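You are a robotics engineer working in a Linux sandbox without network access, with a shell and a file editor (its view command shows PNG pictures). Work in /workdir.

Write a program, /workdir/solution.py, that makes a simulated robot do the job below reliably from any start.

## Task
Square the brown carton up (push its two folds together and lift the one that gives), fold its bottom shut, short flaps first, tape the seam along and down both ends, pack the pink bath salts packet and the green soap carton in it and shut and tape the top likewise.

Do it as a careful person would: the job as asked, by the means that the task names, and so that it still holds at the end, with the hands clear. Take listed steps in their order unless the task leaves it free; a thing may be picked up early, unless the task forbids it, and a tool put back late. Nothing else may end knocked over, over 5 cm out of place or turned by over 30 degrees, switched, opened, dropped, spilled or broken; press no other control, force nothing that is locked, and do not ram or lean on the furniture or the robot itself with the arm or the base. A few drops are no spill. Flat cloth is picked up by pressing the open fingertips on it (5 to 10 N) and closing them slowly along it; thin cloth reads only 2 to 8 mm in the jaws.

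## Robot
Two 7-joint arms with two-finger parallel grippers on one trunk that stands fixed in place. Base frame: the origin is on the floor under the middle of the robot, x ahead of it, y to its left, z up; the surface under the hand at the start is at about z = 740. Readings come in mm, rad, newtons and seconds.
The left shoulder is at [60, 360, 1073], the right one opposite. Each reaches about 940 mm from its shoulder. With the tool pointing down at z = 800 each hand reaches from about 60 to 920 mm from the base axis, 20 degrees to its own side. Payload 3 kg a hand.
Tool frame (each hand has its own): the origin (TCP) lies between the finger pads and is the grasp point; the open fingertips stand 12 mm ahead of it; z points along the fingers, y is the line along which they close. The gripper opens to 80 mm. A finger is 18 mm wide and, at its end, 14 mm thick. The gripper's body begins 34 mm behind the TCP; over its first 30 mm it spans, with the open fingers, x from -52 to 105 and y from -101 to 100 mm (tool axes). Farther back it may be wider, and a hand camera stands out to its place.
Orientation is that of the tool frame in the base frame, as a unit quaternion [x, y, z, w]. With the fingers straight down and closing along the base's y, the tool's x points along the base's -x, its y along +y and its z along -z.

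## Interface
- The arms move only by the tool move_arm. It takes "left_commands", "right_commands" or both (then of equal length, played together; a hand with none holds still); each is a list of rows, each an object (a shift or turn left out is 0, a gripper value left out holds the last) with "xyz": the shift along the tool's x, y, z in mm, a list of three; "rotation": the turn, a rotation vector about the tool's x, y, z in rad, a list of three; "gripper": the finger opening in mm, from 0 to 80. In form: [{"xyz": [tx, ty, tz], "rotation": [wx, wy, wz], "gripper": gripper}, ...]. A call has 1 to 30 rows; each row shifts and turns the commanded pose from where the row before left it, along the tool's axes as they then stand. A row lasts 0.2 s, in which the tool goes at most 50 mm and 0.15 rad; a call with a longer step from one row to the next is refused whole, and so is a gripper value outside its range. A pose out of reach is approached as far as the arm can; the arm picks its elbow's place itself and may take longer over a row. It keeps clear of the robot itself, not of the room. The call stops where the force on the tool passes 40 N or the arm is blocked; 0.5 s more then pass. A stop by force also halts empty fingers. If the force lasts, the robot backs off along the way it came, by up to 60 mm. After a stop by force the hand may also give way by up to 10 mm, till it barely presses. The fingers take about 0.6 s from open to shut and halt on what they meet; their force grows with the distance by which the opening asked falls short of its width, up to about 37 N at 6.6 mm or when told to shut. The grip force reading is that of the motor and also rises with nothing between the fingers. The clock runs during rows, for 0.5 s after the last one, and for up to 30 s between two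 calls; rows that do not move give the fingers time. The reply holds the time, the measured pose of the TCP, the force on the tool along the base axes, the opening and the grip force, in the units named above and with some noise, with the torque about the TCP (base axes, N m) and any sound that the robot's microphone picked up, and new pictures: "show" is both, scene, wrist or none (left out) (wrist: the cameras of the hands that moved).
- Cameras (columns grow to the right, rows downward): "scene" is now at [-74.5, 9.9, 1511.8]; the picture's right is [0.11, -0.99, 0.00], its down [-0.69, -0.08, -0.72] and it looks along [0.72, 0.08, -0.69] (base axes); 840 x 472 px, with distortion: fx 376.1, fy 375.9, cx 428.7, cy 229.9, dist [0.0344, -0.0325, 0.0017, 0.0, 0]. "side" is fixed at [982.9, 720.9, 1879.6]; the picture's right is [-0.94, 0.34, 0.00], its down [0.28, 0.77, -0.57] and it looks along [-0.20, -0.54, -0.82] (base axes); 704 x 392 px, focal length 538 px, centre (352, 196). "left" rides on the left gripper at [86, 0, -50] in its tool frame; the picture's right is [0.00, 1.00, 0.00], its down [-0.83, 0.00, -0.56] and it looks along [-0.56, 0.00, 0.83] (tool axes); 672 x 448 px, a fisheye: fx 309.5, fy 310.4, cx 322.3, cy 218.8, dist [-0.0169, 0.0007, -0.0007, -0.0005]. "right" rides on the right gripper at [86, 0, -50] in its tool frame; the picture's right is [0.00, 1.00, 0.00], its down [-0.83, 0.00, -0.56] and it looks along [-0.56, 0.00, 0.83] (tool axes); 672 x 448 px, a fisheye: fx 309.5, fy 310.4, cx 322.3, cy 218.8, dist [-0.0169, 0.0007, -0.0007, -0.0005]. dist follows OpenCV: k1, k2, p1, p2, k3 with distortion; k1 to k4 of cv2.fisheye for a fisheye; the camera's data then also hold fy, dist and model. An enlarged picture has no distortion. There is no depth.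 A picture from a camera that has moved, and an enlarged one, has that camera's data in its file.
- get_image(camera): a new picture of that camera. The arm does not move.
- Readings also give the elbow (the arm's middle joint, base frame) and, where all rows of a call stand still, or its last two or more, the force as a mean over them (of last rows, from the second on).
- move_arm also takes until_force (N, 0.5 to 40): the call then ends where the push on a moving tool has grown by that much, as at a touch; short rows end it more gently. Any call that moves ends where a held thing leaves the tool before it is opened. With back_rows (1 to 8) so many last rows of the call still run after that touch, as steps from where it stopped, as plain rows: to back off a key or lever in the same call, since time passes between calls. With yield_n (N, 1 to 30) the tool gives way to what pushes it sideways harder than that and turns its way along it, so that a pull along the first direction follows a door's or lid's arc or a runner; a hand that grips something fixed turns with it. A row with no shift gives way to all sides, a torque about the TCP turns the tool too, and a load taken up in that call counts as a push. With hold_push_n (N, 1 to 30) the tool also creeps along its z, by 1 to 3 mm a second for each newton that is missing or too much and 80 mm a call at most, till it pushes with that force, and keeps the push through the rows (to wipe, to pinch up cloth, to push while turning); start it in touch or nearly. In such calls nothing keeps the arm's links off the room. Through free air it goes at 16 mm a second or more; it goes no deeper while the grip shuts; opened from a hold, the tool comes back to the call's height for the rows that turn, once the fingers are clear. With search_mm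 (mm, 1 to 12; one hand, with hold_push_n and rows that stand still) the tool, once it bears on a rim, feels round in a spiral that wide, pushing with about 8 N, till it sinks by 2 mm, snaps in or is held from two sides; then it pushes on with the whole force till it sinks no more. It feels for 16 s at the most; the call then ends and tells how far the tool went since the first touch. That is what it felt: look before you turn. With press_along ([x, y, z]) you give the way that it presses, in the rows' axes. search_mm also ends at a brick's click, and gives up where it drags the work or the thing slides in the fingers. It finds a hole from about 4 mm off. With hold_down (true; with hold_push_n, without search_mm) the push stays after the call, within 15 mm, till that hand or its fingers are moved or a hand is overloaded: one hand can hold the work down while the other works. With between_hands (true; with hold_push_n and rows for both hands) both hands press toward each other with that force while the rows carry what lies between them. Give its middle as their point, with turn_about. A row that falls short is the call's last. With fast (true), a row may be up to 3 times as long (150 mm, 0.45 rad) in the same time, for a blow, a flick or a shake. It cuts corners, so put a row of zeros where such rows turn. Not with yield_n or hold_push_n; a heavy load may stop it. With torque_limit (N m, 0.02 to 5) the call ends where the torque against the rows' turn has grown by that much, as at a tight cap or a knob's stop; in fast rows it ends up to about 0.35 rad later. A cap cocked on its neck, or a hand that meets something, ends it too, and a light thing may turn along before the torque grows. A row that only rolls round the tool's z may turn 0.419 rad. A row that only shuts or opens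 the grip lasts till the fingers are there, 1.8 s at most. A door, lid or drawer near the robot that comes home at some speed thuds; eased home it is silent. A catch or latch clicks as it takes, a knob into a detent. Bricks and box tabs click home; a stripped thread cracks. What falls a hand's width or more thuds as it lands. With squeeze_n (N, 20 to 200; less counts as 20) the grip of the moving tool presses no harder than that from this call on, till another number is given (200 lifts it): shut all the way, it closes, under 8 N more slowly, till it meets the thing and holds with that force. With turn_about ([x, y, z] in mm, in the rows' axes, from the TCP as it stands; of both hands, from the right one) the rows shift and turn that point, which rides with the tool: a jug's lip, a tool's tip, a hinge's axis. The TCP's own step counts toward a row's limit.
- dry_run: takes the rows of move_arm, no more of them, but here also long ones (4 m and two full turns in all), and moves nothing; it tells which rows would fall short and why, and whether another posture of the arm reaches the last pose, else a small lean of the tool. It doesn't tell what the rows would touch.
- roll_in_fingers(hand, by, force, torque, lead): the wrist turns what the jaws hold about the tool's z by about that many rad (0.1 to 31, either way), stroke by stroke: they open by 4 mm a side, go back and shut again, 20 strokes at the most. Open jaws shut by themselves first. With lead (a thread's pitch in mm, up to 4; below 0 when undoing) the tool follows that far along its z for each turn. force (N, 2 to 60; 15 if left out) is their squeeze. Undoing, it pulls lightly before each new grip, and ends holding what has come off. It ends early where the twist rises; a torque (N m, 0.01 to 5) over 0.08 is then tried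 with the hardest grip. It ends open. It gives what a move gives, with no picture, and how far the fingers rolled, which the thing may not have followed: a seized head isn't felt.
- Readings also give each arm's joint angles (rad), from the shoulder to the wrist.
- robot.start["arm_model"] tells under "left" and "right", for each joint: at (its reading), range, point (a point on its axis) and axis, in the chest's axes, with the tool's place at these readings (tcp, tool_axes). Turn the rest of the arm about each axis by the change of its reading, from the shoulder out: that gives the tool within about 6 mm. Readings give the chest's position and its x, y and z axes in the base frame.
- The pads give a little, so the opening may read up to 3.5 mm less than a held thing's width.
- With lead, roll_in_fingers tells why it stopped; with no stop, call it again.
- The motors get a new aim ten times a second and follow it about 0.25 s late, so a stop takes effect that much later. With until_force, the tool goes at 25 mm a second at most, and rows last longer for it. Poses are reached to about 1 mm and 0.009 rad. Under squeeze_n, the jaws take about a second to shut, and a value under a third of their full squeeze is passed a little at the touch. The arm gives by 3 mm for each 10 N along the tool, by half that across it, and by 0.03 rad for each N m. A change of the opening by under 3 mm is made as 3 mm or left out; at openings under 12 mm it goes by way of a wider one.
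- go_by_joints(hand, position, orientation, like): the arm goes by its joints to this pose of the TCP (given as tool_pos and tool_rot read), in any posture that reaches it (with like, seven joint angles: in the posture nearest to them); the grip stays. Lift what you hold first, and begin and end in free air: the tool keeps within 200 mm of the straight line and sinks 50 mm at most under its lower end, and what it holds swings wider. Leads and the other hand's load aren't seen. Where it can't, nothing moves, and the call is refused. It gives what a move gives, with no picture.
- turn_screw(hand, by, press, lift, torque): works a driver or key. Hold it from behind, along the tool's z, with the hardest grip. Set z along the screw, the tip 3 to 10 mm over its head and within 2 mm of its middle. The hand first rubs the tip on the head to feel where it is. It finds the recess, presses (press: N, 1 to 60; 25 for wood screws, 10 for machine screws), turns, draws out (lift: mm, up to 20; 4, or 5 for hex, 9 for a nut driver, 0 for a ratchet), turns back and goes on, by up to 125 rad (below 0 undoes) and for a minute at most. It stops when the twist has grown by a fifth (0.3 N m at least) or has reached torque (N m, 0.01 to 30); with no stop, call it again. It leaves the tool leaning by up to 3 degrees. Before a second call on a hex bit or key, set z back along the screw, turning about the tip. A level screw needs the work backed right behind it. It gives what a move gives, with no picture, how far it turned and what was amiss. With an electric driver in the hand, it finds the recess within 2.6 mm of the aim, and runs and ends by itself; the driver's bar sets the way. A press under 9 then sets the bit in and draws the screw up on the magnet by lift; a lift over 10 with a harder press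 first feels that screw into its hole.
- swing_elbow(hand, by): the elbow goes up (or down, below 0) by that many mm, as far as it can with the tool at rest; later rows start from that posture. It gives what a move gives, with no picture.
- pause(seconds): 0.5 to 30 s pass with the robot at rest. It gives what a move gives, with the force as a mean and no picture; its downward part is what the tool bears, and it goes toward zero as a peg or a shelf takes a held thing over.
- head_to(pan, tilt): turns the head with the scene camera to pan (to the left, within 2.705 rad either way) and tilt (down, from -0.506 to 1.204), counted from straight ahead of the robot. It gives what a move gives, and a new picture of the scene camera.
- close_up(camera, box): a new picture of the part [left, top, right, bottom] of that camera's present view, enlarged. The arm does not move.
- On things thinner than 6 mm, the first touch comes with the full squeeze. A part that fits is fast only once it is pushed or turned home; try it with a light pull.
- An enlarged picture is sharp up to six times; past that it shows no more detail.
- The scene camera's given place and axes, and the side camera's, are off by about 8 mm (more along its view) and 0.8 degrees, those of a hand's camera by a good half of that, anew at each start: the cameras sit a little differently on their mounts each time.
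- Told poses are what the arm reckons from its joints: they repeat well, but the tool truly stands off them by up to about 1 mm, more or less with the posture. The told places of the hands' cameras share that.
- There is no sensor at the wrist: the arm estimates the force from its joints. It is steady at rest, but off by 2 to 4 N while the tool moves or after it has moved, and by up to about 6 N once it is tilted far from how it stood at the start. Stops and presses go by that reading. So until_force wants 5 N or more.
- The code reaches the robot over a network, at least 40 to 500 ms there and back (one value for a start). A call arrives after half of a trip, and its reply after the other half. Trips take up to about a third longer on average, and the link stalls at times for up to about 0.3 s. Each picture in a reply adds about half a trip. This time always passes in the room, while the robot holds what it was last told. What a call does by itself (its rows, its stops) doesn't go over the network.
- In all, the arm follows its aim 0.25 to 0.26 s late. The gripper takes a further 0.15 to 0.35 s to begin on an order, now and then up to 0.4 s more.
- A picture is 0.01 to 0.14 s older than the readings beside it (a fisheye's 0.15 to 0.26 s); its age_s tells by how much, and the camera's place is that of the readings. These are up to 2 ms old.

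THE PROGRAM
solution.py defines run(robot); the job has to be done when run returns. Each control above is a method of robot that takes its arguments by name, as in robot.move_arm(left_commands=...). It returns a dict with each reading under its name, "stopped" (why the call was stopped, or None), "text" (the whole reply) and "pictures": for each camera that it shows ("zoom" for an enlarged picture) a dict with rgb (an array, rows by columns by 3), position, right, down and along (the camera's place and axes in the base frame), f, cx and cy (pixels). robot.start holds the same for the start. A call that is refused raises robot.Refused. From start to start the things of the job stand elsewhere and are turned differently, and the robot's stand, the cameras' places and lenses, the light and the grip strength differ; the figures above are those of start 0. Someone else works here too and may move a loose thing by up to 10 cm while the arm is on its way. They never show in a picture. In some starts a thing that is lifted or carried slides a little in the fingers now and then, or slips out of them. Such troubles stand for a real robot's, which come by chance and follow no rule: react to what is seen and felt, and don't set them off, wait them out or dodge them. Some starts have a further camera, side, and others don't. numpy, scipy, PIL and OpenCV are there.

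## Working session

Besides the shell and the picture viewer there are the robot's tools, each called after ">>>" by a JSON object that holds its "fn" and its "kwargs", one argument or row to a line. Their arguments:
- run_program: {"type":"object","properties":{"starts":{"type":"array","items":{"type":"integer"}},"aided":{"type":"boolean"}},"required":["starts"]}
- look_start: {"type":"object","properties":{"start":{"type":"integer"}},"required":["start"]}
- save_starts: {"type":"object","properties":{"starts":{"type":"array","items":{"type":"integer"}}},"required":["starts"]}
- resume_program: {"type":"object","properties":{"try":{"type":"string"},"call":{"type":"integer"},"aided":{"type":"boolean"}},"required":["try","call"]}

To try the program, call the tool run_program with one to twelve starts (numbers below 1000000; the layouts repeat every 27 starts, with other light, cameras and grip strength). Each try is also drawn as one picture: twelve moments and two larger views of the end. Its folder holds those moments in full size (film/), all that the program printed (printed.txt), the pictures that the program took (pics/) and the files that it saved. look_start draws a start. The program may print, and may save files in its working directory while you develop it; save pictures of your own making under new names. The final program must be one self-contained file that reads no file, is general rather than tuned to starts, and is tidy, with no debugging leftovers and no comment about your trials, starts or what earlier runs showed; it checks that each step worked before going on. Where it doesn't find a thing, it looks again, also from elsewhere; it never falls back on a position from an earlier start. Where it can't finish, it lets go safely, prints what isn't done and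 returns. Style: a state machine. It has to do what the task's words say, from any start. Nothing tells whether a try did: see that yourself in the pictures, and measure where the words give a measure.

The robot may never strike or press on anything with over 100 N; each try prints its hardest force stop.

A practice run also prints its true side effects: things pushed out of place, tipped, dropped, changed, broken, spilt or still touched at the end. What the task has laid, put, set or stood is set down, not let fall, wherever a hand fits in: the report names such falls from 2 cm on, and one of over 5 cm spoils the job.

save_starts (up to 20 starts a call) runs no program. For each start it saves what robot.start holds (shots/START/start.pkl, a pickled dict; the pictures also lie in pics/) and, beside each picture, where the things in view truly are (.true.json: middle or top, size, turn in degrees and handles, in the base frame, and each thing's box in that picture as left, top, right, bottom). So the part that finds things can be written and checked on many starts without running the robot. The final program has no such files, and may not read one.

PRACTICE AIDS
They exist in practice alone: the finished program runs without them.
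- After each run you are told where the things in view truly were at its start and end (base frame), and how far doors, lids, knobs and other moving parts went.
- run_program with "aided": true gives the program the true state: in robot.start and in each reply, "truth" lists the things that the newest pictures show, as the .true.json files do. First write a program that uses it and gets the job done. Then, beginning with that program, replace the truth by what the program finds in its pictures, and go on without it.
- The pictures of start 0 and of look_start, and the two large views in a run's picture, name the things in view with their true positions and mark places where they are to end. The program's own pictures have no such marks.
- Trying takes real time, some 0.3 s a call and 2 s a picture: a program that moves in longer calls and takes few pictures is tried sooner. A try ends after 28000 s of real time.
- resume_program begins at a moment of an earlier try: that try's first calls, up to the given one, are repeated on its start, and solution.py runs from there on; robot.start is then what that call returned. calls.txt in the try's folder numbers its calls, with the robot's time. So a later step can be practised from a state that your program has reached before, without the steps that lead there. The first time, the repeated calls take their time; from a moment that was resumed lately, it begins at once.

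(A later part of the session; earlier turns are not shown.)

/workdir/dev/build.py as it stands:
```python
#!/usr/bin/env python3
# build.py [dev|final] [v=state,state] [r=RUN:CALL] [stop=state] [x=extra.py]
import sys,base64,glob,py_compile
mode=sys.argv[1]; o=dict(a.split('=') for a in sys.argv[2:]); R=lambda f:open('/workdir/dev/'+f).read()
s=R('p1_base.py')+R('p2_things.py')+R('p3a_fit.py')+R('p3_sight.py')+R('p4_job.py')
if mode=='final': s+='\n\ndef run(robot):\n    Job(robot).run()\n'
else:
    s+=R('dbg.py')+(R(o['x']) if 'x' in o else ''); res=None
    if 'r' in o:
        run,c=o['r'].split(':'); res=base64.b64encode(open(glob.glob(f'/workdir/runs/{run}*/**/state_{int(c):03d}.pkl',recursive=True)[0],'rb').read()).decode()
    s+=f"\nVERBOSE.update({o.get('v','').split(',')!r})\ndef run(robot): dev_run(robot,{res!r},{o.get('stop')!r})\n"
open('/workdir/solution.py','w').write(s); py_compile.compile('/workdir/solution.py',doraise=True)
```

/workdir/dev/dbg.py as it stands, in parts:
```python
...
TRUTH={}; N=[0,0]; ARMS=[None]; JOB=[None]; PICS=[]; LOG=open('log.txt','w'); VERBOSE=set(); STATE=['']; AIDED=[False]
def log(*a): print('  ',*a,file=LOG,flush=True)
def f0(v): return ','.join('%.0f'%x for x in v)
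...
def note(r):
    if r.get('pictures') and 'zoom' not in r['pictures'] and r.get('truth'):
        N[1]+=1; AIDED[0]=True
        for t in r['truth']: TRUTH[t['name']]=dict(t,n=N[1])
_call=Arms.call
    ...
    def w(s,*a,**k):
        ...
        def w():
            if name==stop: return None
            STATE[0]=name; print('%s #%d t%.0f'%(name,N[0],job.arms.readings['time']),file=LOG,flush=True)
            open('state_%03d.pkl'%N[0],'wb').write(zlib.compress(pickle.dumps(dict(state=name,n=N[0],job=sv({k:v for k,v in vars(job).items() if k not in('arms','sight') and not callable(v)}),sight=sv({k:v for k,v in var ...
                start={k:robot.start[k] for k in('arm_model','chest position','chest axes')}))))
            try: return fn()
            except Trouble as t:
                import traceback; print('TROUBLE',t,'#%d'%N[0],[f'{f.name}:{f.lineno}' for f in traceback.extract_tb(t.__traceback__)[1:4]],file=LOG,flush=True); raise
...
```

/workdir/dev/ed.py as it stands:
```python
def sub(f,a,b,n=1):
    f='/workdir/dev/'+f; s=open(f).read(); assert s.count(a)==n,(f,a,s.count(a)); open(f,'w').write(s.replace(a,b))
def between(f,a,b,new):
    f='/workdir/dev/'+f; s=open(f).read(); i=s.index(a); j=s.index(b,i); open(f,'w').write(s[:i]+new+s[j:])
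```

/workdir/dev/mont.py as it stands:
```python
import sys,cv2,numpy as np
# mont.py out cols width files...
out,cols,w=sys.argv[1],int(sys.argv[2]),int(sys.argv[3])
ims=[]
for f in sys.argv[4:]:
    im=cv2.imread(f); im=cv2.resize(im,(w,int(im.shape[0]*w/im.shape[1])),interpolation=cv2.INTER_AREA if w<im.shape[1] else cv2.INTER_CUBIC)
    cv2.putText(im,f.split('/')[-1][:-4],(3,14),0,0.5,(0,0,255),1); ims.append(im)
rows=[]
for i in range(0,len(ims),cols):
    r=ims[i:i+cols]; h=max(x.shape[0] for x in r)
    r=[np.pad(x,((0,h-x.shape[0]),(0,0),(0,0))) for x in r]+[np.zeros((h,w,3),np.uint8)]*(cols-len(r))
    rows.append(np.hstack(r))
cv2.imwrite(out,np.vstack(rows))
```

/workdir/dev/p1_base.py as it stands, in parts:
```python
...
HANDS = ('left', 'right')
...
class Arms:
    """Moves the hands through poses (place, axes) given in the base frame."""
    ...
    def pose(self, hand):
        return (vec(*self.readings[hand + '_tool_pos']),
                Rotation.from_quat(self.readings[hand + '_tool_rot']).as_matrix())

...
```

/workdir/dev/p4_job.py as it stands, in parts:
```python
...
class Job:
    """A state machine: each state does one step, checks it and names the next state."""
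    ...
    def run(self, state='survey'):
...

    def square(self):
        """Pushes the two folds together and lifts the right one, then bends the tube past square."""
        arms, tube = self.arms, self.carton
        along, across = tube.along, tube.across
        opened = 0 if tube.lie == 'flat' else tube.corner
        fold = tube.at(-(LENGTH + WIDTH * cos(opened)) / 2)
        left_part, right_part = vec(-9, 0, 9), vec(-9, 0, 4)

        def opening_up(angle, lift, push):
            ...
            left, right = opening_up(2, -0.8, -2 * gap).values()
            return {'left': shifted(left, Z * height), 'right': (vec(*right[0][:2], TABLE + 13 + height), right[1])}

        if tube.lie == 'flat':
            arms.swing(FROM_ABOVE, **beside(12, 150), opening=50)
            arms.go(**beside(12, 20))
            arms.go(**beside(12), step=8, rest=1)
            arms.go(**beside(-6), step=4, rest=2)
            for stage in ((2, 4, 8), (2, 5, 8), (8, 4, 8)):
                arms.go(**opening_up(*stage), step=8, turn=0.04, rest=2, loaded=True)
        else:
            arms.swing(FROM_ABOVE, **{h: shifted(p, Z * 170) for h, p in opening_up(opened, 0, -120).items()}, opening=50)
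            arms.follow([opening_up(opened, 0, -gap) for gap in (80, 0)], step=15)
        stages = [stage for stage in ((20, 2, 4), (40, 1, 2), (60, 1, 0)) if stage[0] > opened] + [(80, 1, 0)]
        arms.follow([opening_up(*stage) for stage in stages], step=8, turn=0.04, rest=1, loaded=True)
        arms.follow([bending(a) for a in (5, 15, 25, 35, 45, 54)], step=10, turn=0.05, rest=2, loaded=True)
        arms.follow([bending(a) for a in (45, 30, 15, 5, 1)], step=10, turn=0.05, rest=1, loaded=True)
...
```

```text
truly, parts that move: brown carton back bottom flap turns from 90 (shut) to 0 (open) degrees: 0 at the start, 0 to 0 on the way, 0 at the end; brown carton front bottom flap turns from 90 (shut) to 0 (open) degrees: 0 at the start, 0 to 0.2 on the way, 0.2 at the end; brown carton left bottom flap turns from 90 (shut) to 0 (open) degrees: 0 at the start, 0 to 0 on the way, 0 at the end; brown carton right bottom flap turns from 90 (shut) to 0 (open) degrees: -0 at the start, -0 to -0 on the way, -0 at the end; brown carton back wall turns from 90 (shut) to 0 (open) degrees: 178 at the start, 45 to 178 on the way, 103.6 at the end; brown carton left wall turns from 90 (shut) to 0 (open) degrees: 2 at the start, 2 to 135 on the way, 76.4 at the end; brown carton back top flap turns from 90 (shut) to 0 (open) degrees: 0 at the start, 0 to 0 on the way, 0 at the end; brown carton left top flap turns from 90 (shut) to 0 (open) degrees: 0 at the start, 0 to 0 on the way, 0 at the end
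square: the arm was stopped: stopped in row 25 (left hand): the force on the tool passed its limit at 40 N (the readings are from after the stop); the commanded pose is now the measured one
square: the left hand cannot reach its aim
square: the left hand cannot reach its aim
square: the left hand cannot reach its aim
square: the left hand cannot reach its aim
square: the left hand cannot reach its aim
square: the left hand cannot reach its aim
square: the left hand cannot reach its aim
Not done: shutting and taping the bottom, packing the pink packet, packing the green packet, shutting and taping the top.

start 11: the program ran to its end; ended at 667 s after 335 calls; force stops 0; side effects: none; picture: runs/053_start11/film.png
truly, at the start (base frame, mm): brown carton middle [711.0, -24.0, 742.0], turned -85.0 degrees; pink bath salts packet middle [782.0, 308.0, 761.0], turned -78.0 degrees; brown carton inside top [667.0, -28.0, 818.0], turned -85.0 degrees; green soap carton middle [766.0, 163.0, 756.0], turned -149.0 degrees; brown carton back bottom flap middle [636.0, -181.0, 751.0], turned to 0.0 degrees (shut 90.0, open 0.0); brown carton right bottom flap middle [642.0, -210.0, 744.0], turned to -0.0 degrees (shut 90.0, open 0.0); brown carton back wall middle [724.0, -173.0, 751.0], turned to 178.0 degrees (shut 90.0, open 0.0); brown carton right wall middle [727.0, -203.0, 744.0], turned to 2.0 degrees (shut 90.0, open 0.0); brown carton front bottom flap middle [622.0, -31.0, 742.0], turned to 0.0 degrees (shut 90.0, open 0.0); red tape gun middle [747.0, -393.0, 769.0], turned 8.0 degrees; brown carton left bottom flap middle [624.0, -1.0, 748.0], turned to 0.0 degrees (shut 90.0, open 0.0); brown carton right top flap middle [811.0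, -196.0, 744.0], turned to -0.0 degrees (shut 90.0, open 0.0); brown carton back top flap middle [813.0, -165.0, 751.0], turned to 0.0 degrees (shut 90.0, open 0.0); brown carton left wall middle [708.0, 6.0, 748.0], turned to 2.0 degrees (shut 90.0, open 0.0); brown carton front top flap middle [799.0, -16.0, 742.0], turned to 0.0 degrees (shut 90.0, open 0.0); brown carton left top flap middle [793.0, 14.0, 748.0], turned to 0.0 degrees (shut 90.0, open 0.0)
truly, at the end (base frame, mm): brown carton middle [656.0, -144.0, 792.0], turned 160.0 degrees; pink bath salts packet middle [687.0, -58.0, 764.0], turned 69.0 degrees; brown carton inside top [683.0, -72.0, 748.0], turned 160.0 degrees; green soap carton middle [686.0, -58.0, 801.0], turned -110.0 degrees
truly, parts that move: brown carton back bottom flap turns from 90 (shut) to 0 (open) degrees: 0 at the start, 0 to 90.3 on the way, 90 at the end; brown carton right bottom flap turns from 90 (shut) to 0 (open) degrees: -0 at the start, -0 to 156.7 on the way, 89.7 at the end; brown carton back wall turns from 90 (shut) to 0 (open) degrees: 178 at the start, 45 to 178 on the way, 90.8 at the end; brown carton right wall turns from 90 (shut) to 0 (open) degrees: 2 at the start, 2 to 135.1 on the way, 89.2 at the end; brown carton front bottom flap turns from 90 (shut) to 0 (open) degrees: 0 at the start, -1.4 to 90.3 on the way, 90 at the end; brown carton left bottom flap turns from 90 (shut) to 0 (open) degrees: 0 at the start, 0 to 154.5 on the way, 89.7 at the end; brown carton right top flap turns from 90 (shut) to 0 (open) degrees: -0 at the start, -25.5 to 155.6 on the way, 90 at the end; brown carton back top flap turns from 90 (shut) to 0 (open) degrees: 0 at the start, -54.8 to 90.3 on the way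, 90.3 at the end
tape: 213 mm along the seam, 62 and 72 mm down the ends
tape: 213 mm along the seam, 90 and 90 mm down the ends
The carton is packed, and taped at the bottom and the top.

start 18: the program ran to its end; ended at 204 s after 122 calls; force stops 0; side effects: packed soap was dropped, not set down; green soap carton was let fall 6 cm into its place; picture: runs/053_start18/film.png
truly, at the start (base frame, mm): brown carton middle [589.0, -203.0, 742.0], turned -115.0 degrees; pink bath salts packet middle [650.0, 37.0, 761.0], turned -58.0 degrees; brown carton inside top [548.0, -184.0, 818.0], turned -115.0 degrees; green soap carton middle [549.0, 26.0, 756.0], turned -84.0 degrees; brown carton back bottom flap middle [445.0, -301.0, 751.0], turned to 0.0 degrees (shut 90.0, open 0.0); brown carton right bottom flap middle [436.0, -330.0, 744.0], turned to -0.0 degrees (shut 90.0, open 0.0); brown carton back wall middle [526.0, -339.0, 751.0], turned to 178.0 degrees (shut 90.0, open 0.0); brown carton right wall middle [513.0, -366.0, 744.0], turned to 2.0 degrees (shut 90.0, open 0.0); brown carton left bottom flap middle [524.0, -140.0, 748.0], turned to 0.0 degrees (shut 90.0, open 0.0); brown carton front bottom flap middle [508.0, -165.0, 742.0], turned to 0.0 degrees (shut 90.0, open 0.0); brown carton back top flap middle [606.0, -376.0, 751.0], turned to 0.0 degrees (shut 90.0, open 0.0); brown carton left wall middle [601.0, -175.0, 748.0], turned to 2.0 degrees (shut 90.0, open 0.0); brown carton front top flap middle [669.0, -240.0, 742.0], turned to 0.0 degrees (shut 90.0, open 0.0); red tape gun middle [624.0, -537.0, 769.0], turned 14.0 degrees; brown carton left top flap middle [678.0, -211.0, 748.0], turned to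 0.0 degrees (shut 90.0, open 0.0)
truly, at the end (base frame, mm): brown carton middle [589.0, -203.0, 742.0], turned -115.0 degrees; pink bath salts packet middle [650.0, 37.0, 761.0], turned -58.0 degrees; brown carton inside top [548.0, -184.0, 818.0], turned -115.0 degrees; green soap carton middle [535.0, 58.0, 756.0], turned -78.0 degrees; red tape gun middle [624.0, -537.0, 769.0], turned 14.0 degrees; brown carton right wall middle [513.0, -366.0, 744.0], turned to 2.0 degrees (shut 90.0, open 0.0); brown carton right bottom flap middle [436.0, -330.0, 744.0], turned to -0.0 degrees (shut 90.0, open 0.0); brown carton back wall middle [526.0, -339.0, 751.0], turned to 178.0 degrees (shut 90.0, open 0.0); brown carton back bottom flap middle [445.0, -301.0, 751.0], turned to 0.0 degrees (shut 90.0, open 0.0); brown carton back top flap middle [606.0, -376.0, 751.0], turned to 0.0 degrees (shut 90.0, open 0.0)
truly, parts that move: brown carton back bottom flap turns from 90 (shut) to 0 (open) degrees: 0 at the start, 0 to 0 on the way, 0 at the end; brown carton right bottom flap turns from 90 (shut) to 0 (open) degrees: -0 at the start, -0 to -0 on the way, -0 at the end; brown carton back wall turns from 90 (shut) to 0 (open) degrees: 178 at the start, 178 to 178 on the way, 178 at the end; brown carton right wall turns from 90 (shut) to 0 (open) degrees: 2 at the start, 2 to 2 on the way, 2 at the end; brown carton left bottom flap turns from 90 (shut) to 0 (open) degrees: 0 at the start, 0 to 0 on the way, 0 at the end; brown carton front bottom flap turns from 90 (shut) to 0 (open) degrees: 0 at the start, 0 to 0 on the way, 0 at the end; brown carton back top flap turns from 90 (shut) to 0 (open) degrees: 0 at the start, 0 to 0 on the way, 0 at the end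; brown carton left wall turns from 90 (shut) to 0 (open) degrees: 2 at the start, 2 to 2 on the way, 2 at the end
clear_space: the arm was stopped: stopped in row 4 (left hand): the held thing left the tool; the commanded pose is now the measured one
clear_space: the fingers did not close on the green packet
clear_space: the fingers did not close on the green packet
clear_space: the fingers did not close on the green packet
clear_space: the fingers did not close on the green packet
clear_space: the fingers did not close on the green packet
clear_space: the fingers did not close on the green packet
clear_space: the fingers did not close on the green packet
Not done: squaring the carton, shutting and taping the bottom, packing the pink packet, packing the green packet, shutting and taping the top.
```

```bash
cd /workdir
for s in 0 1 5 9 15 3 8 2 7 11 13; do echo "== $s"; awk '/^square/{n++} n==1' runs/053_start$s/log.txt | head -9 | cut -c1-150; done
```

```text
== 0
square #68 t104
   #76 L697,72,754 F-2,3,6 o50 R696,-276,858 F1,-2,1 o50 stopped in row 12 (left hand): the force on the tool passed its limit at 40 N (the readings a
TROUBLE the arm was stopped: stopped in row 12 (left hand): the force on the tool passed its limit at 40 N (the readings are from after the stop); the
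recover #76 t122
   rejoint left
   rejoint right
   #91 find carton 687,-106 y-92.4 flat c90 L0,0 S0,0 q0.55 views5 | d 2.9,1.1,0.6
clear_space #91 t145
   #94 find green 640,260 y-0.8 90,54,32 q0.88  | d 0.1,-0.4,0.2
== 1
square #68 t106
   #76 L641,56,755 F-3,1,3 o50 R643,-292,855 F1,-2,2 o50 stopped in row 11 (left hand): the force on the tool passed its limit at 40 N (the readings a
TROUBLE the arm was stopped: stopped in row 11 (left hand): the force on the tool passed its limit at 40 N (the readings are from after the stop); the
recover #76 t125
   rejoint left
   rejoint right
   #86 find carton 642,-104 y-89.8 lying c11 L0,0 S0,0 q0.92  | d 1.3,-73.5,0.2 c90 L0,0 S0,0
== 5
square #68 t96
   #76 L689,-4,754 F-2,2,-1 o50 R686,-357,855 F-0,-1,0 o50 stopped in row 11 (left hand): the force on the tool passed its limit at 40 N (the readings
TROUBLE the arm was stopped: stopped in row 11 (left hand): the force on the tool passed its limit at 40 N (the readings are from after the stop); the
recover #76 t113
   rejoint right
   #85 find carton 688,-192 y-91.1 lying c6 L0,0 S0,0 q0.96  | d -0.1,-74.9,-0.1 c90 L0,0 S0,0
== 9
square #67 t109
   #75 L696,-2,754 F-1,3,1 o50 R690,-352,858 F1,-3,-1 o50 stopped in row 12 (left hand): the force on the tool passed its limit at 40 N (the readings 
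TROUBLE the arm was stopped: stopped in row 12 (left hand): the force on the tool passed its limit at 40 N (the readings are from after the stop); the
recover #75 t129
   rejoint left
   rejoint right
   #85 find carton 691,-185 y-90.4 lying c7 L0,0 S0,0 q0.95  | d 1.0,-75.1,-0.4 c90 L0,0 S0,0
== 15
square #67 t85
   #75 L676,70,755 F0,2,-1 o50 R672,-277,857 F1,-4,0 o50 stopped in row 11 (left hand): the force on the tool passed its limit at 40 N (the readings a
TROUBLE the arm was stopped: stopped in row 11 (left hand): the force on the tool passed its limit at 40 N (the readings are from after the stop); the
recover #75 t103
   rejoint left
   rejoint right
   #85 find carton 673,-103 y-89.6 flat c90 L0,0 S0,0 q0.55  | d 2.2,0.2,0.4
clear_space #85 t122
   #87 find green 497,281 y-0.0 90,54,32 q1.00  | d 0.6,-0.5,-0.0
== 3
square #68 t110
   #76 L691,151,754 F-1,3,-2 o50 R692,-191,860 F-0,-3,-0 o50 stopped in row 13 (left hand): the force on the tool passed its limit at 40 N (the readin
TROUBLE the arm was stopped: stopped in row 13 (left hand): the force on the tool passed its limit at 40 N (the readings are from after the stop); the
recover #76 t130
   rejoint left
   rejoint right
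   #86 find carton 689,-4 y-89.7 lying c12 L0,0 S0,0 q0.92  | d 1.3,-73.1,0.3 c90 L0,0 S0,0
== 8
square #70 t95
   #79 L698,-84,922 F2,6,1 o50 R695,-259,899 F0,-1,-1 o50 stopped in row 25 (left hand): the force on the tool passed its limit at 40 N (the readings 
TROUBLE the arm was stopped: stopped in row 25 (left hand): the force on the tool passed its limit at 40 N (the readings are from after the stop); the
recover #79 t119
   rejoint left
   #93 find carton 749,-178 y-178.9 up c89 L-25,19 S-40,65 q0.50 views5 | d 132.2,-88.5,-89.9 c90 L-99,-99 S-99,-99
== 2
square #67 t110
   #76 L697,-80,922 F1,28,6 o50 R692,-254,898 F-1,-31,-5 o50 
   rejoint right
   #82 find carton 687,-163 y-89.6 lying c86 L0,0 S0,0 q1.00  | d 0.4,-6.1,0.4 c90 L0,0 S0,0
stand_up #82 t154
fold_short #90 t180
   #92 find carton 622,-125 y-89.6 down c89 L0,2 S20,0 q0.99  | d 2.6,-0.9,0.4 c90 L-99,-99 S-99,-0
   #101 find carton 622,-125 y-89.5 down c89 L-2,1 S85,85 q0.95  | d 2.3,-0.9,0.5 c90 L-99,-99 S-99,-99
fold_long #101 t202
== 7
square #67 t85
   #76 L698,-81,923 F-2,28,4 o50 R692,-255,898 F1,-30,-6 o50 
   rejoint left
   rejoint right
   #83 find carton 691,-166 y-90.4 lying c85 L0,0 S0,0 q1.00  | d 0.8,-7.0,-0.4 c90 L0,0 S0,0
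stand_up #83 t125
fold_short #91 t149
   #93 find carton 622,-125 y-89.9 down c89 L0,1 S14,0 q1.00  | d 2.1,-0.7,0.1 c90 L-99,-99 S-99,0
   #102 find carton 622,-126 y-89.8 down c89 L-2,2 S85,85 q0.98  | d 2.5,-1.5,0.2 c90 L-99,-99 S-99,-99
== 11
square #68 t89
   #77 L698,108,922 F-1,25,3 o50 R695,-66,898 F-2,-26,-5 o50 
   rejoint left
   rejoint right
   #84 find carton 692,25 y-90.4 lying c84 L0,0 S0,0 q1.00  | d 0.2,-6.6,-0.4 c90 L0,0 S0,0
stand_up #84 t130
fold_short #92 t155
   #94 find carton 621,-60 y-89.0 down c89 L0,1 S0,1 q1.00  | d 1.7,-1.8,-0.0 c90 L-99,-99 S-99,-99
   #103 find carton 623,-59 y-89.2 down c89 L-1,2 S85,85 q0.98  | d 1.9,-1.8,-0.2 c90 L-99,-99 S-99,-99
== 13
square #82 t116
   #91 L679,-80,922 F-2,29,4 o51 R672,-254,898 F3,-28,-4 o50 
   rejoint left
   rejoint right
   #98 find carton 671,-162 y-89.8 lying c85 L0,0 S0,0 q1.00  | d 0.0,-8.1,0.2 c90 L0,0 S0,0
stand_up #98 t157
fold_short #106 t180
   #108 find carton 620,-124 y-89.6 down c89 L0,1 S1,0 q1.00  | d 0.7,-1.8,0.4 c90 L-99,-99 S-99,0
   #117 find carton 621,-127 y-90.1 down c89 L-1,1 S85,85 q0.97  | d 2.3,-1.6,-0.1 c90 L-99,-99 S-99,-99
```

```bash
cd /workdir/dev; cat > x4.py <<'EOF'

_follow=Arms.follow
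def follow(self,poses,**o):
    if STATE[0]!='square' or not o.get('loaded'): return _follow(self,poses,**o)
    from scipy.spatial.transform import Slerp
    for p in poses:
        a={h:self.aims[h] for h in p}
        for f in (0.25,0.5,0.75,1):
            q={h:(a[h][0]+(p[h][0]-a[h][0])*f,Slerp([0,1],Rotation.from_matrix([a[h][1],p[h][1]]))(f).as_matrix()) for h in p}
            _follow(self,[q],**dict(o,rest=0))
            note(_call(self,'get_image',camera='scene')); t=TRUTH['brown carton']; w=[x['now'] for n,x in TRUTH.items() if n.endswith(('left wall','right wall')) and x['n']==N[1]]
            log(*[f"{h[0].upper()}{self.pose(h)[0]} d{self.pose(h)[0]-q[h][0]} F{f0(self.readings[h+'_force'])}" for h in HANDS],t['centre'],w[:1])
Arms.follow=follow
Job.recover=lambda s:None
EOF
./build.py dev r=053_start9:67 stop=stand_up x=x4.py
```

```text
(no output)
```

>>> {"fn": "resume_program", "kwargs": {
  "try": "053_start9",
  "call": 67,
  "aided": true
}}

```text
start 9: the program ran to its end; ended at 143 s after 24 calls; force stops 1, the hardest at 40 N; side effects: carton is still touched; carton right is still touched; carton back is still touched; carton left is still touched; picture: runs/054_start9/film.png
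truly, at the start (base frame, mm): brown carton middle [732.0, -274.0, 742.0], turned -80.0 degrees; pink bath salts packet middle [787.0, 87.0, 761.0], turned 42.0 degrees; brown carton inside top [688.0, -282.0, 818.0], turned -80.0 degrees; green soap carton middle [630.0, -27.0, 756.0], turned 11.0 degrees; brown carton back bottom flap middle [670.0, -437.0, 751.0], turned to 0.0 degrees (shut 90.0, open 0.0); brown carton front bottom flap middle [644.0, -289.0, 742.0], turned to 0.0 degrees (shut 90.0, open 0.0); brown carton left bottom flap middle [643.0, -259.0, 748.0], turned to 0.0 degrees (shut 90.0, open 0.0); brown carton right bottom flap middle [679.0, -466.0, 744.0], turned to -0.0 degrees (shut 90.0, open 0.0); brown carton back wall middle [758.0, -421.0, 751.0], turned to 178.0 degrees (shut 90.0, open 0.0); brown carton left wall middle [726.0, -244.0, 748.0], turned to 2.0 degrees (shut 90.0, open 0.0); brown carton right wall middle [763.0, -451.0, 744.0], turned to 2.0 degrees (shut 90.0, open 0.0)
truly, at the end (base frame, mm): brown carton middle [694.0, -118.0, 758.0], turned -91.0 degrees; pink bath salts packet middle [781.0, 198.0, 761.0], turned 0.0 degrees; brown carton inside top [650.0, -108.0, 834.0], turned -91.0 degrees; green soap carton middle [636.0, 199.0, 756.0], turned 0.0 degrees; brown carton left wall middle [695.0, -78.0, 786.0], turned to 22.4 degrees (shut 90.0, open 0.0); brown carton right wall middle [692.0, -288.0, 808.0], turned to 22.4 degrees (shut 90.0, open 0.0); brown carton back wall middle [692.0, -248.0, 836.0], turned to 157.6 degrees (shut 90.0, open 0.0); brown carton left top flap middle [779.0, -79.0, 786.0], turned to 0.0 degrees (shut 90.0, open 0.0); brown carton left bottom flap middle [610.0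, -77.0, 786.0], turned to 0.0 degrees (shut 90.0, open 0.0); brown carton right top flap middle [777.0, -289.0, 808.0], turned to -0.0 degrees (shut 90.0, open 0.0); brown carton right bottom flap middle [607.0, -287.0, 809.0], turned to -0.0 degrees (shut 90.0, open 0.0); brown carton back top flap middle [781.0, -249.0, 836.0], turned to 0.0 degrees (shut 90.0, open 0.0); brown carton back bottom flap middle [604.0, -247.0, 836.0], turned to 0.0 degrees (shut 90.0, open 0.0); brown carton front top flap middle [783.0, -119.0, 758.0], turned to 0.1 degrees (shut 90.0, open 0.0); brown carton front bottom flap middle [605.0, -117.0, 758.0], turned to 0.1 degrees (shut 90.0, open 0.0); red tape gun middle [825.0, -614.0, 769.0], turned 28.0 degrees
truly, parts that move: brown carton back bottom flap turns from 90 (shut) to 0 (open) degrees: 0 at the start, 0 to 0 on the way, 0 at the end; brown carton front bottom flap turns from 90 (shut) to 0 (open) degrees: 0 at the start, 0 to 0.1 on the way, 0.1 at the end; brown carton left bottom flap turns from 90 (shut) to 0 (open) degrees: 0 at the start, 0 to 0 on the way, 0 at the end; brown carton right bottom flap turns from 90 (shut) to 0 (open) degrees: -0 at the start, -0 to -0 on the way, -0 at the end; brown carton back wall turns from 90 (shut) to 0 (open) degrees: 178 at the start, 157.6 to 178 on the way, 157.6 at the end; brown carton left wall turns from 90 (shut) to 0 (open) degrees: 2 at the start, 2 to 22.4 on the way, 22.4 at the end; brown carton right wall turns from 90 (shut) to 0 (open) degrees: 2 at the start, 2 to 22.4 on the way, 22.4 at the end; brown carton left top flap turns from 90 (shut) to 0 (open) degrees: 0 at the start, 0 to 0 on the way, 0 at the end
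square: the arm was stopped: stopped in row 2 (left hand): the force on the tool passed its limit at 40 N (the readings are from after the stop); the commanded pose is now the measured one
The carton is packed, and taped at the bottom and the top.
```

```bash
cd /workdir; cat runs/054*/log.txt | cut -c1-170 | head -60
```

```text
square #69 t114
   L[695.  -10.5 753.5] d[0.9 3.3 0.3] F0,7,0 R[ 690.9 -385.6  798.5] d[ 0.3 -4.3 -0.6] F-1,-8,-1 [693.0, -125.0, 756.0] [2.0]
   L[695.2  -9.3 753.5] d[1.1 2.9 0.2] F-1,4,0 R[ 690.9 -383.7  803.9] d[ 0.3 -3.7  0.2] F-1,-8,0 [693.0, -123.0, 758.0] [2.0]
   L[695.4  -8.6 753.7] d[1.2 2.  0.4] F0,6,-0 R[ 691.1 -382.4  808.3] d[ 0.5 -3.6  0. ] F-2,-6,0 [693.0, -123.0, 759.0] [2.0]
   L[694.6  -7.4 753.8] d[0.4 1.6 0.4] F-0,3,-2 R[ 690.6 -380.4  812.5] d[-0.  -2.8 -0.4] F0,-6,1 [693.0, -121.0, 761.0] [2.0]
   L[695.9  -5.4 754.1] d[1.7 3.7 0.6] F-3,8,2 R[ 690.8 -376.5  823.5] d[ 0.1 -5.1  0.6] F1,-10,-0 [694.0, -119.0, 764.0] [2.0]
   L[695.8  -4.1 754.2] d[1.6 5.2 0.6] F-1,11,3 R[ 690.8 -373.3  833.1] d[ 0.1 -8.1  0.2] F0,-16,2 [694.0, -118.0, 767.0] [2.0]
   L[696.4  -2.7 754.3] d[2.2 6.7 0.6] F-3,12,5 R[ 691.1 -369.3  843.8] d[  0.3 -10.2   0.9] F-1,-18,4 [694.0, -115.0, 770.0] [2.1]
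   #84 L697,-2,754 F-2,2,-2 o50 R692,-361,854 F1,-2,-1 o50 stopped in row 2 (left hand): the force on the tool passed its limit at 40 N (the readings are 
TROUBLE the arm was stopped: stopped in row 2 (left hand): the force on the tool passed its limit at 40 N (the readings are from after the stop); the commanded pose is no
recover #84 t143
END #84 t143
```

```bash
cd /workdir/dev; grep -n "def square" -A42 lib.py | cut -c1-220; cat e3.py | cut -c1-220 | head -30
```

```text
111:def square(b,A,ex,top=80,dbg=None):
112-    eu=np.cross(Z,ex)
113-    def hands(th,tilt_extra,press):
114-        a=np.radians(th); 
115-        psi=np.degrees(np.arctan2(150*np.sin(a),210+150*np.cos(a)))
116-        t=min(psi+tilt_extra,27); Q=rot(eu,-t); tr=np.radians(t)
117-        RL=Q@frame(-Z,x=-ex); RR=Q@frame(-Z,x=ex)
118-        h=0.5+3*np.cos(tr)+15*np.sin(tr)
119-        xl=0 if th<15 else min(max((h-4)/np.tan(a)-4/np.sin(a),-4),2)
120-        pl=A+ex*(xl+press/2)+Z*h-RL@V(-9,0,9)
121-        c=A+Z*4+rot(eu,-tilt_extra)@(ex*(210+150*np.cos(a))+Z*150*np.sin(a))
122-        pr=c+Q@ex*(3*np.sin(a)-press/2)-RR@V(-9,0,4)
123-        return (pl,RL),(pr,RR)
124-    (pl,RL),(pr,RR)=hands(2,-0.8,-24); pr[2]=753
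125-    b.go(left=[(pl+Z*150,RL),(pl+Z*20,RL)],right=[(pr+Z*150,RR),(pr+Z*20,RR)],grip={'left':50,'right':50})
126-    b.go(left=(pl,RL),right=(pr,RR),step=8,hold=2)
127-    b.go(left=(pl+ex*18,RL),right=(pr-ex*18,RR),step=4,hold=2); b.show('touch')
128-    for th,te,pr in ((2,4,8),(2,5,8),(8,4,8),(20,2,4),(40,1,2),(60,1,0),(top,1,0)):
129-        l,r=hands(th,te,pr); b.go(left=l,right=r,step=8,turn=0.04,hold=2)
130-        if dbg: dbg(th)
131-    l,r=hands(30,1,-10);l2,r2=hands(55,1,0)
132-    b.go(left=[(None,None),(None,None)],right=[r2,r],step=10)
133-    b.go(left=(b.pose('left')[0]-ex*20+Z*30,None),right=(b.pose('right')[0]+ex*30+Z*30,None),step=10)
134-MODEL={'left': {'at': [0.22201, 0.28571, 0.1131, 1.82788, -0.03718, 1.03027, 0.35011], 'range': [[-2.86234, 2.86234], [-1.72788, 1.72788], [-2.86234, 2.86234], [0.10472, 3.03687], [-2.86234, 2.86234], [-0.57596, 3.12
135-def carton(b):
136-    """centre of the tube and its long axis, from the truth (standing)."""
137-    T=b.truth; l=V(*T['brown carton left wall']['centre']); r=V(*T['brown carton right wall']['centre'])
138-    return (l+r)/2, unit((r-l)*V(1,1,0))
139-def flap_pose(hinge,inward,R,al,r,corners,gap=0):
140-    a=np.radians(al); n=-inward*np.cos(a)+Z*np.sin(a); d=inward*np.sin(a)+Z*np.cos(a)
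141-    c=np.array([R@k for k in corners]); h=c@n; w=np.exp(-(h-h.min())/1.5); m=(w@c)/w.sum()
142-    return hinge+d*(r-m@d)+n*(3.5+gap-h.min()),R
143-def pitched(d,pitch,up=1):
144-    a=np.radians(pitch); z=d*np.cos(a)-Z*np.sin(a)
145-    return frame(z,x=(Z*np.cos(a)+d*np.sin(a))*up)
146-def boxpose(b):
147-    T=b.truth; g=lambda n:V(*T['brown carton'+n]['centre'])
148-    ex=rot(Z,T['brown carton']['yaw'])@X; c=g('')
149-    o=[n for n in(' back wall',' left wall',' right wall') if 'brown carton'+n in T]; o=max(o,key=lambda n:T['brown carton'+n]['n'])
150-    ew=np.cross(Z,ex); ew=ew*np.sign((g(o)-c)@ew)
151-    return c+ew*76.75,ex
152-def texts(b): return [l for l in b.last['text'].split('\n') if (':' not in l[:24] or 'sound' in l) and 'allow' not in l and 'Picture' not in l][:3]
153-ROL=V(-181,-34.5,-3)
def run(robot):
    b=Bot(robot)
    t=b.truth['brown carton']; C=V(*t['centre']); C[2]=740; ex=rot(Z,t['yaw'])@X; eu=np.cross(Z,ex)
    RL=frame(-Z,x=-ex); RR=frame(-Z,x=ex)
    A=C-105*ex; B=C+105*ex
    pl=A-ex*20+Z*12.5; pr=B+ex*(150+22)+Z*13.5
    b.go(left=[(pl+Z*150,RL),(pl+Z*20,RL)],right=[(pr+Z*150,RR),(pr+Z*20,RR)],grip={'left':50,'right':50})
    b.go(left=(pl,RL),right=(pr,RR),step=8,hold=2)
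    b.go(left=(A-ex*2+Z*12.5,RL),right=(pr-ex*22,RR),step=4,hold=2); b.show('touch')
    p0=b.pose('right')[0]
    b.go(right=(p0+Z*25-ex*6,RR),step=8,hold=2); b.show('lift')
    def tilt(h,deg):   # + = top leans to the left
        p,R=b.pose(h); c=p+R@V(-9,0,6); Q=rot(eu,-deg)
        b.go(**{h:(c+Q@(p-c),Q@R)},turn=0.03,hold=2)
    def st(k):
        b.show(k,''); b.zoom_at('scene',B+Z*50,140); b.state()
        return b.truth['brown carton left wall']['now']>6
    st('0')
    for h,d in (('left',4),('right',4),('right',3),('left',3),('right',4),('left',4),('right',6),('left',6)):
        tilt(h,d)
        if st(f'{h}{d}'): break
    else: return
    for th in (30,45,60,75,85):
        a=np.radians(th); r=150
        p=B+ex*(r*np.cos(a)+9-4)+Z*(13.5+r*(np.sin(a)-np.sin(np.radians(2))))
        b.go(right=(p,RR),step=8,hold=2); st(th)
    b.go(right=(b.pose('right')[0]+ex*100,RR),step=10,hold=2); st('off')
    robot.pause(seconds=5); st('5s')
```

```bash
cd /workdir/dev; cat > x4.py <<'EOF'

import inspect,textwrap
def patched(name,a,b,new):
    src=open(__file__).read() if '__file__' in globals() else ''
def report(self,tag=''):
    note(_call(self,'get_image',camera='scene')); t=TRUTH['brown carton']; w=[x['now'] for n,x in TRUTH.items() if n.endswith(('left wall','right wall')) and x['n']==N[1]]
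    log(tag,*[f"{h[0].upper()}{self.pose(h)[0][1:]} F{f0(self.readings[h+'_force'])}" for h in HANDS],t['centre'][1:],w[:1]); return w[0]
Job.recover=lambda s:None
EOF
cat > sq.py <<'EOF'
import sys,subprocess
# sq.py 'python code replacing the stages loop'
from ed import *
s=open('/workdir/dev/p4_job.py').read()
i=s.index('    def square(self)'); j=s.index('            for stage in ((2, 4, 8)')
import textwrap
body=textwrap.dedent(s[i:j])+textwrap.indent(textwrap.dedent(sys.argv[1]),' '*8)+'\nJob.square=square\n'
open('/workdir/dev/x5.py','w').write(open('/workdir/dev/x4.py').read()+body)
subprocess.run(['./build.py','dev','r='+(sys.argv[2] if len(sys.argv)>2 else '053_start9:67'),'stop=stand_up','x=x5.py'])
EOF
python3 sq.py '
for push in range(8,40,3):
    arms.go(**opening_up(2,4,push), step=8, turn=0.04, rest=2, loaded=True)
    if report(arms,push)>6: break
'
```

```text
(no output)
```

>>> {"fn": "resume_program", "kwargs": {
  "try": "053_start9",
  "call": 67,
  "aided": true
}}

```text
start 9: the program ran to its end; ended at 137 s after 18 calls; force stops 0; side effects: carton is still touched; carton right is still touched; carton back is still touched; carton left is still touched; picture: runs/055_start9/film.png
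truly, at the start (base frame, mm): brown carton middle [732.0, -274.0, 742.0], turned -80.0 degrees; pink bath salts packet middle [787.0, 87.0, 761.0], turned 42.0 degrees; brown carton inside top [688.0, -282.0, 818.0], turned -80.0 degrees; green soap carton middle [630.0, -27.0, 756.0], turned 11.0 degrees; brown carton back bottom flap middle [670.0, -437.0, 751.0], turned to 0.0 degrees (shut 90.0, open 0.0); brown carton front bottom flap middle [644.0, -289.0, 742.0], turned to 0.0 degrees (shut 90.0, open 0.0); brown carton left bottom flap middle [643.0, -259.0, 748.0], turned to 0.0 degrees (shut 90.0, open 0.0); brown carton right bottom flap middle [679.0, -466.0, 744.0], turned to -0.0 degrees (shut 90.0, open 0.0); brown carton back wall middle [758.0, -421.0, 751.0], turned to 178.0 degrees (shut 90.0, open 0.0); brown carton left wall middle [726.0, -244.0, 748.0], turned to 2.0 degrees (shut 90.0, open 0.0); brown carton right wall middle [763.0, -451.0, 744.0], turned to 2.0 degrees (shut 90.0, open 0.0)
truly, at the end (base frame, mm): brown carton middle [695.0, -127.0, 742.0], turned -91.0 degrees; pink bath salts packet middle [781.0, 198.0, 761.0], turned 0.0 degrees; brown carton inside top [650.0, -126.0, 819.0], turned -91.0 degrees; green soap carton middle [636.0, 199.0, 756.0], turned 0.0 degrees; brown carton left wall middle [695.0, -95.0, 761.0], turned to 11.8 degrees (shut 90.0, open 0.0); brown carton right wall middle [691.0, -306.0, 757.0], turned to 11.8 degrees (shut 90.0, open 0.0); brown carton back wall middle [692.0, -274.0, 776.0], turned to 168.2 degrees (shut 90.0, open 0.0); brown carton left top flap middle [780.0, -97.0, 761.0], turned to 0.0 degrees (shut 90.0, open 0.0); brown carton left bottom flap middle [610.0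, -94.0, 762.0], turned to 0.0 degrees (shut 90.0, open 0.0); brown carton right bottom flap middle [607.0, -304.0, 757.0], turned to -0.0 degrees (shut 90.0, open 0.0); brown carton right top flap middle [776.0, -307.0, 757.0], turned to -0.0 degrees (shut 90.0, open 0.0); brown carton back bottom flap middle [603.0, -272.0, 777.0], turned to 0.0 degrees (shut 90.0, open 0.0); brown carton back top flap middle [781.0, -276.0, 776.0], turned to 0.0 degrees (shut 90.0, open 0.0); brown carton front top flap middle [784.0, -129.0, 742.0], turned to 0.2 degrees (shut 90.0, open 0.0); brown carton front bottom flap middle [606.0, -125.0, 742.0], turned to 0.1 degrees (shut 90.0, open 0.0); red tape gun middle [825.0, -614.0, 769.0], turned 28.0 degrees
truly, parts that move: brown carton back bottom flap turns from 90 (shut) to 0 (open) degrees: 0 at the start, 0 to 0 on the way, 0 at the end; brown carton front bottom flap turns from 90 (shut) to 0 (open) degrees: 0 at the start, 0 to 0.1 on the way, 0.1 at the end; brown carton left bottom flap turns from 90 (shut) to 0 (open) degrees: 0 at the start, 0 to 0 on the way, 0 at the end; brown carton right bottom flap turns from 90 (shut) to 0 (open) degrees: -0 at the start, -0 to -0 on the way, -0 at the end; brown carton back wall turns from 90 (shut) to 0 (open) degrees: 178 at the start, 168.2 to 178 on the way, 168.2 at the end; brown carton left wall turns from 90 (shut) to 0 (open) degrees: 2 at the start, 2 to 11.8 on the way, 11.8 at the end; brown carton right wall turns from 90 (shut) to 0 (open) degrees: 2 at the start, 2 to 11.8 on the way, 11.8 at the end; brown carton left top flap turns from 90 (shut) to 0 (open) degrees: 0 at the start, 0 to 0 on the way, 0 at the end
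The carton is packed, and taped at the bottom and the top.
```

```bash
cd /workdir; cat runs/055*/log.txt | cut -c1-170 | head -60
```

```text
square #69 t113
   8 L[-11.8 753.2] F0,8,0 R[-388.6  779.2] F-1,-8,-0 [-126.0, 750.0] [2.0]
   11 L[-11.9 753.2] F-3,11,2 R[-388.6  779.3] F-1,-10,-0 [-126.0, 750.0] [2.0]
   14 L[-12.1 753.2] F-4,15,2 R[-388.9  778.8] F-1,-13,-0 [-126.0, 749.0] [2.0]
   17 L[-12.1 753.1] F-3,16,2 R[-388.8  779.1] F-0,-15,-0 [-126.0, 749.0] [2.0]
   20 L[-12.3 752.9] F-4,21,4 R[-389.   778.9] F-1,-18,0 [-126.0, 749.0] [2.0]
   23 L[-12.8 752.9] F-3,21,4 R[-387.8  779.4] F0,-18,1 [-127.0, 742.0] [11.8]
END #79 t136
```

```bash
cd /workdir/dev; grep -h "stopped in" ../runs/0[345]*/printed.txt ../runs/04[4-9]*/log.txt ../runs/05*/log.txt | sed 's/.*stopped in row [0-9]* //; s/[0-9.]\+/N/g' | cut -c1-110 | sort | uniq -c | sort -rn | head; python3 sq.py '
for stage in ((2,4,8),(2,4,30),(15,0.5,24),(25,1,10),(40,1,2),(60,1,0),(80,1,0)):
    arms.go(**opening_up(*stage), step=4 if stage[0]<3 else 8, turn=0.04, rest=2, loaded=True)
    report(arms,stage)
for a in (5,15,25,35,40,43,46,48,50,52,54,45,30,15,5,1):
    arms.go(**bending(a),step=10,turn=0.05,rest=2,loaded=True); report(arms,a)
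    if a in (35,54): snap("b%d"%a,[block((690,),(-380,50),(740,1000))],30)
'
```

```text
     52 (left hand): the force on the tool passed its limit at N N (the readings are from after the stop); the command
     24 (left hand): the force on the tool passed its limit at N N (the readings are
     10 (right hand): the force on the tool passed its limit at N N (the readings are from after the stop); the comman
      5 (right hand): the held thing left the tool; the commanded pose is now the measured one
      5 (left hand): the force on the tool changed by as much as was asked; the comman
      4 (left hand): the held thing left the tool; the commanded pose is now the measured one
      4 (left hand): the held thing left the tool; the commanded pose is now the measu
      3 (right hand): the held thing left the tool; the commanded pose is now the mea
      2 (right hand): the held thing left the tool; the commanded pose is now the measured one #N ['return_gun:N', 'sw
      2 (right hand): the force on the tool passed its limit at N N (the readings are
```

>>> {"fn": "resume_program", "kwargs": {
  "try": "053_start9",
  "call": 67,
  "aided": true
}}

```text
start 9: the program ran to its end; ended at 166 s after 38 calls; force stops 1, the hardest at 40 N; side effects: carton is still touched; carton back is still touched; carton left is still touched; picture: runs/056_start9/film.png
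truly, at the start (base frame, mm): brown carton middle [732.0, -274.0, 742.0], turned -80.0 degrees; pink bath salts packet middle [787.0, 87.0, 761.0], turned 42.0 degrees; brown carton inside top [688.0, -282.0, 818.0], turned -80.0 degrees; green soap carton middle [630.0, -27.0, 756.0], turned 11.0 degrees; brown carton back bottom flap middle [670.0, -437.0, 751.0], turned to 0.0 degrees (shut 90.0, open 0.0); brown carton front bottom flap middle [644.0, -289.0, 742.0], turned to 0.0 degrees (shut 90.0, open 0.0); brown carton left bottom flap middle [643.0, -259.0, 748.0], turned to 0.0 degrees (shut 90.0, open 0.0); brown carton right bottom flap middle [679.0, -466.0, 744.0], turned to -0.0 degrees (shut 90.0, open 0.0); brown carton back wall middle [758.0, -421.0, 751.0], turned to 178.0 degrees (shut 90.0, open 0.0); brown carton left wall middle [726.0, -244.0, 748.0], turned to 2.0 degrees (shut 90.0, open 0.0); brown carton right wall middle [763.0, -451.0, 744.0], turned to 2.0 degrees (shut 90.0, open 0.0)
truly, at the end (base frame, mm): brown carton middle [693.0, -152.0, 824.0], turned -90.0 degrees; pink bath salts packet middle [781.0, 198.0, 761.0], turned 0.0 degrees; brown carton inside top [648.0, -212.0, 872.0], turned -90.0 degrees; green soap carton middle [636.0, 199.0, 756.0], turned 0.0 degrees; brown carton left wall middle [694.0, -96.0, 983.0], turned to 135.0 degrees (shut 90.0, open 0.0); brown carton right wall middle [693.0, -229.0, 817.0], turned to 135.0 degrees (shut 90.0, open 0.0); brown carton back wall middle [693.0, -173.0, 975.0], turned to 45.0 degrees (shut 90.0, open 0.0); brown carton left top flap middle [779.0, -96.0, 983.0], turned to 0.0 degrees (shut 90.0, open 0.0); brown carton left bottom flap middle [609.0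, -95.0, 983.0], turned to 0.0 degrees (shut 90.0, open 0.0); brown carton right top flap middle [778.0, -230.0, 817.0], turned to -0.0 degrees (shut 90.0, open 0.0); brown carton right bottom flap middle [608.0, -228.0, 817.0], turned to -0.0 degrees (shut 90.0, open 0.0); brown carton back top flap middle [782.0, -173.0, 976.0], turned to 0.0 degrees (shut 90.0, open 0.0); brown carton back bottom flap middle [604.0, -172.0, 975.0], turned to 0.0 degrees (shut 90.0, open 0.0); brown carton front top flap middle [782.0, -153.0, 825.0], turned to 0.8 degrees (shut 90.0, open 0.0); brown carton front bottom flap middle [605.0, -151.0, 824.0], turned to 0.3 degrees (shut 90.0, open 0.0); carton leaflet middle [1088.0, -230.0, 873.0], turned -83.0 degrees
truly, parts that move: brown carton back bottom flap turns from 90 (shut) to 0 (open) degrees: 0 at the start, 0 to 0 on the way, 0 at the end; brown carton front bottom flap turns from 90 (shut) to 0 (open) degrees: 0 at the start, 0 to 0.3 on the way, 0.3 at the end; brown carton left bottom flap turns from 90 (shut) to 0 (open) degrees: 0 at the start, 0 to 0 on the way, 0 at the end; brown carton right bottom flap turns from 90 (shut) to 0 (open) degrees: -0 at the start, -0 to -0 on the way, -0 at the end; brown carton back wall turns from 90 (shut) to 0 (open) degrees: 178 at the start, 45 to 178 on the way, 45 at the end; brown carton left wall turns from 90 (shut) to 0 (open) degrees: 2 at the start, 2 to 135.1 on the way, 135 at the end; brown carton right wall turns from 90 (shut) to 0 (open) degrees: 2 at the start, 2 to 135 on the way, 135 at the end; brown carton left top flap turns from 90 (shut) to 0 (open) degrees: 0 at the start, 0 to 0 on the way, 0 at the end
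square: the arm was stopped: stopped in row 2 (left hand): the force on the tool passed its limit at 40 N (the readings are from after the stop); the commanded pose is now the measured one
The carton is packed, and taped at the bottom and the top.
```

```bash
cd /workdir; cat runs/056*/log.txt | cut -c1-130 | grep -v '^   #'; cd dev; python3 mont.py /tmp/m.png 2 600 ../runs/056*/snap_b*.png
```

```text
square #69 t113
   (2, 4, 8) L[-12.3 753.2] F0,9,2 R[-389.1  779.4] F-2,-9,-1 [-126.0, 750.0] [2.0]
   (2, 4, 30) L[-13.4 753. ] F-2,26,5 R[-388.1  780.3] F-1,-27,2 [-128.0, 742.0] [12.0]
   (15, 0.5, 24) L[-11.1 753.2] F2,17,3 R[-383.2  791.8] F-0,-20,3 [-126.0, 742.0] [16.6]
   (25, 1, 10) L[ -9.4 753.9] F0,6,1 R[-373.8  819.2] F-2,-6,-0 [-125.0, 745.0] [25.8]
   (40, 1, 2) L[ -7.5 754.6] F0,3,3 R[-354.6  853.5] F1,-5,-1 [-124.0, 748.0] [37.5]
   (60, 1, 0) L[ -6.6 755.1] F-2,4,3 R[-313.7  888.7] F-0,-5,-1 [-125.0, 748.0] [59.6]
   (80, 1, 0) L[ -5.7 755.1] F-1,1,4 R[-264.3  905.1] F0,-5,-0 [-127.0, 743.0] [80.2]
   5 L[ -9.2 770.5] F-1,1,-1 R[-237.7  906.8] F-2,-4,-1 [-151.0, 752.0] [103.9]
   15 L[-15.7 804.7] F1,2,-0 R[-238.6  905.8] F-2,-5,-1 [-139.0, 762.0] [105.3]
   25 L[-28.5 838.5] F0,1,1 R[-239.6  904.6] F-0,-4,-2 [-153.0, 772.0] [116.1]
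   35 L[-44.9 870.9] F0,1,1 R[-241.9  903.7] F-2,-6,-1 [-165.0, 787.0] [126.4]
   40 L[-56.2 886.3] F-1,5,3 R[-242.4  901.9] F0,-6,-3 [-176.0, 795.0] [134.4]
   43 L[-61.9 894.5] F0,6,3 R[-243.9  902.6] F1,-9,-1 [-174.0, 799.0] [135.0]
   46 L[-67.1 901.1] F-0,11,1 R[-246.5  904.4] F1,-12,4 [-162.0, 812.0] [135.0]
   48 L[-69.9 905.3] F-1,14,1 R[-249.2  904.2] F-0,-18,3 [-164.0, 813.0] [135.1]
TROUBLE the arm was stopped: stopped in row 2 (left hand): the force on the tool passed its limit at 40 N (the readings are from a
recover #90 t166
END #90 t166
```

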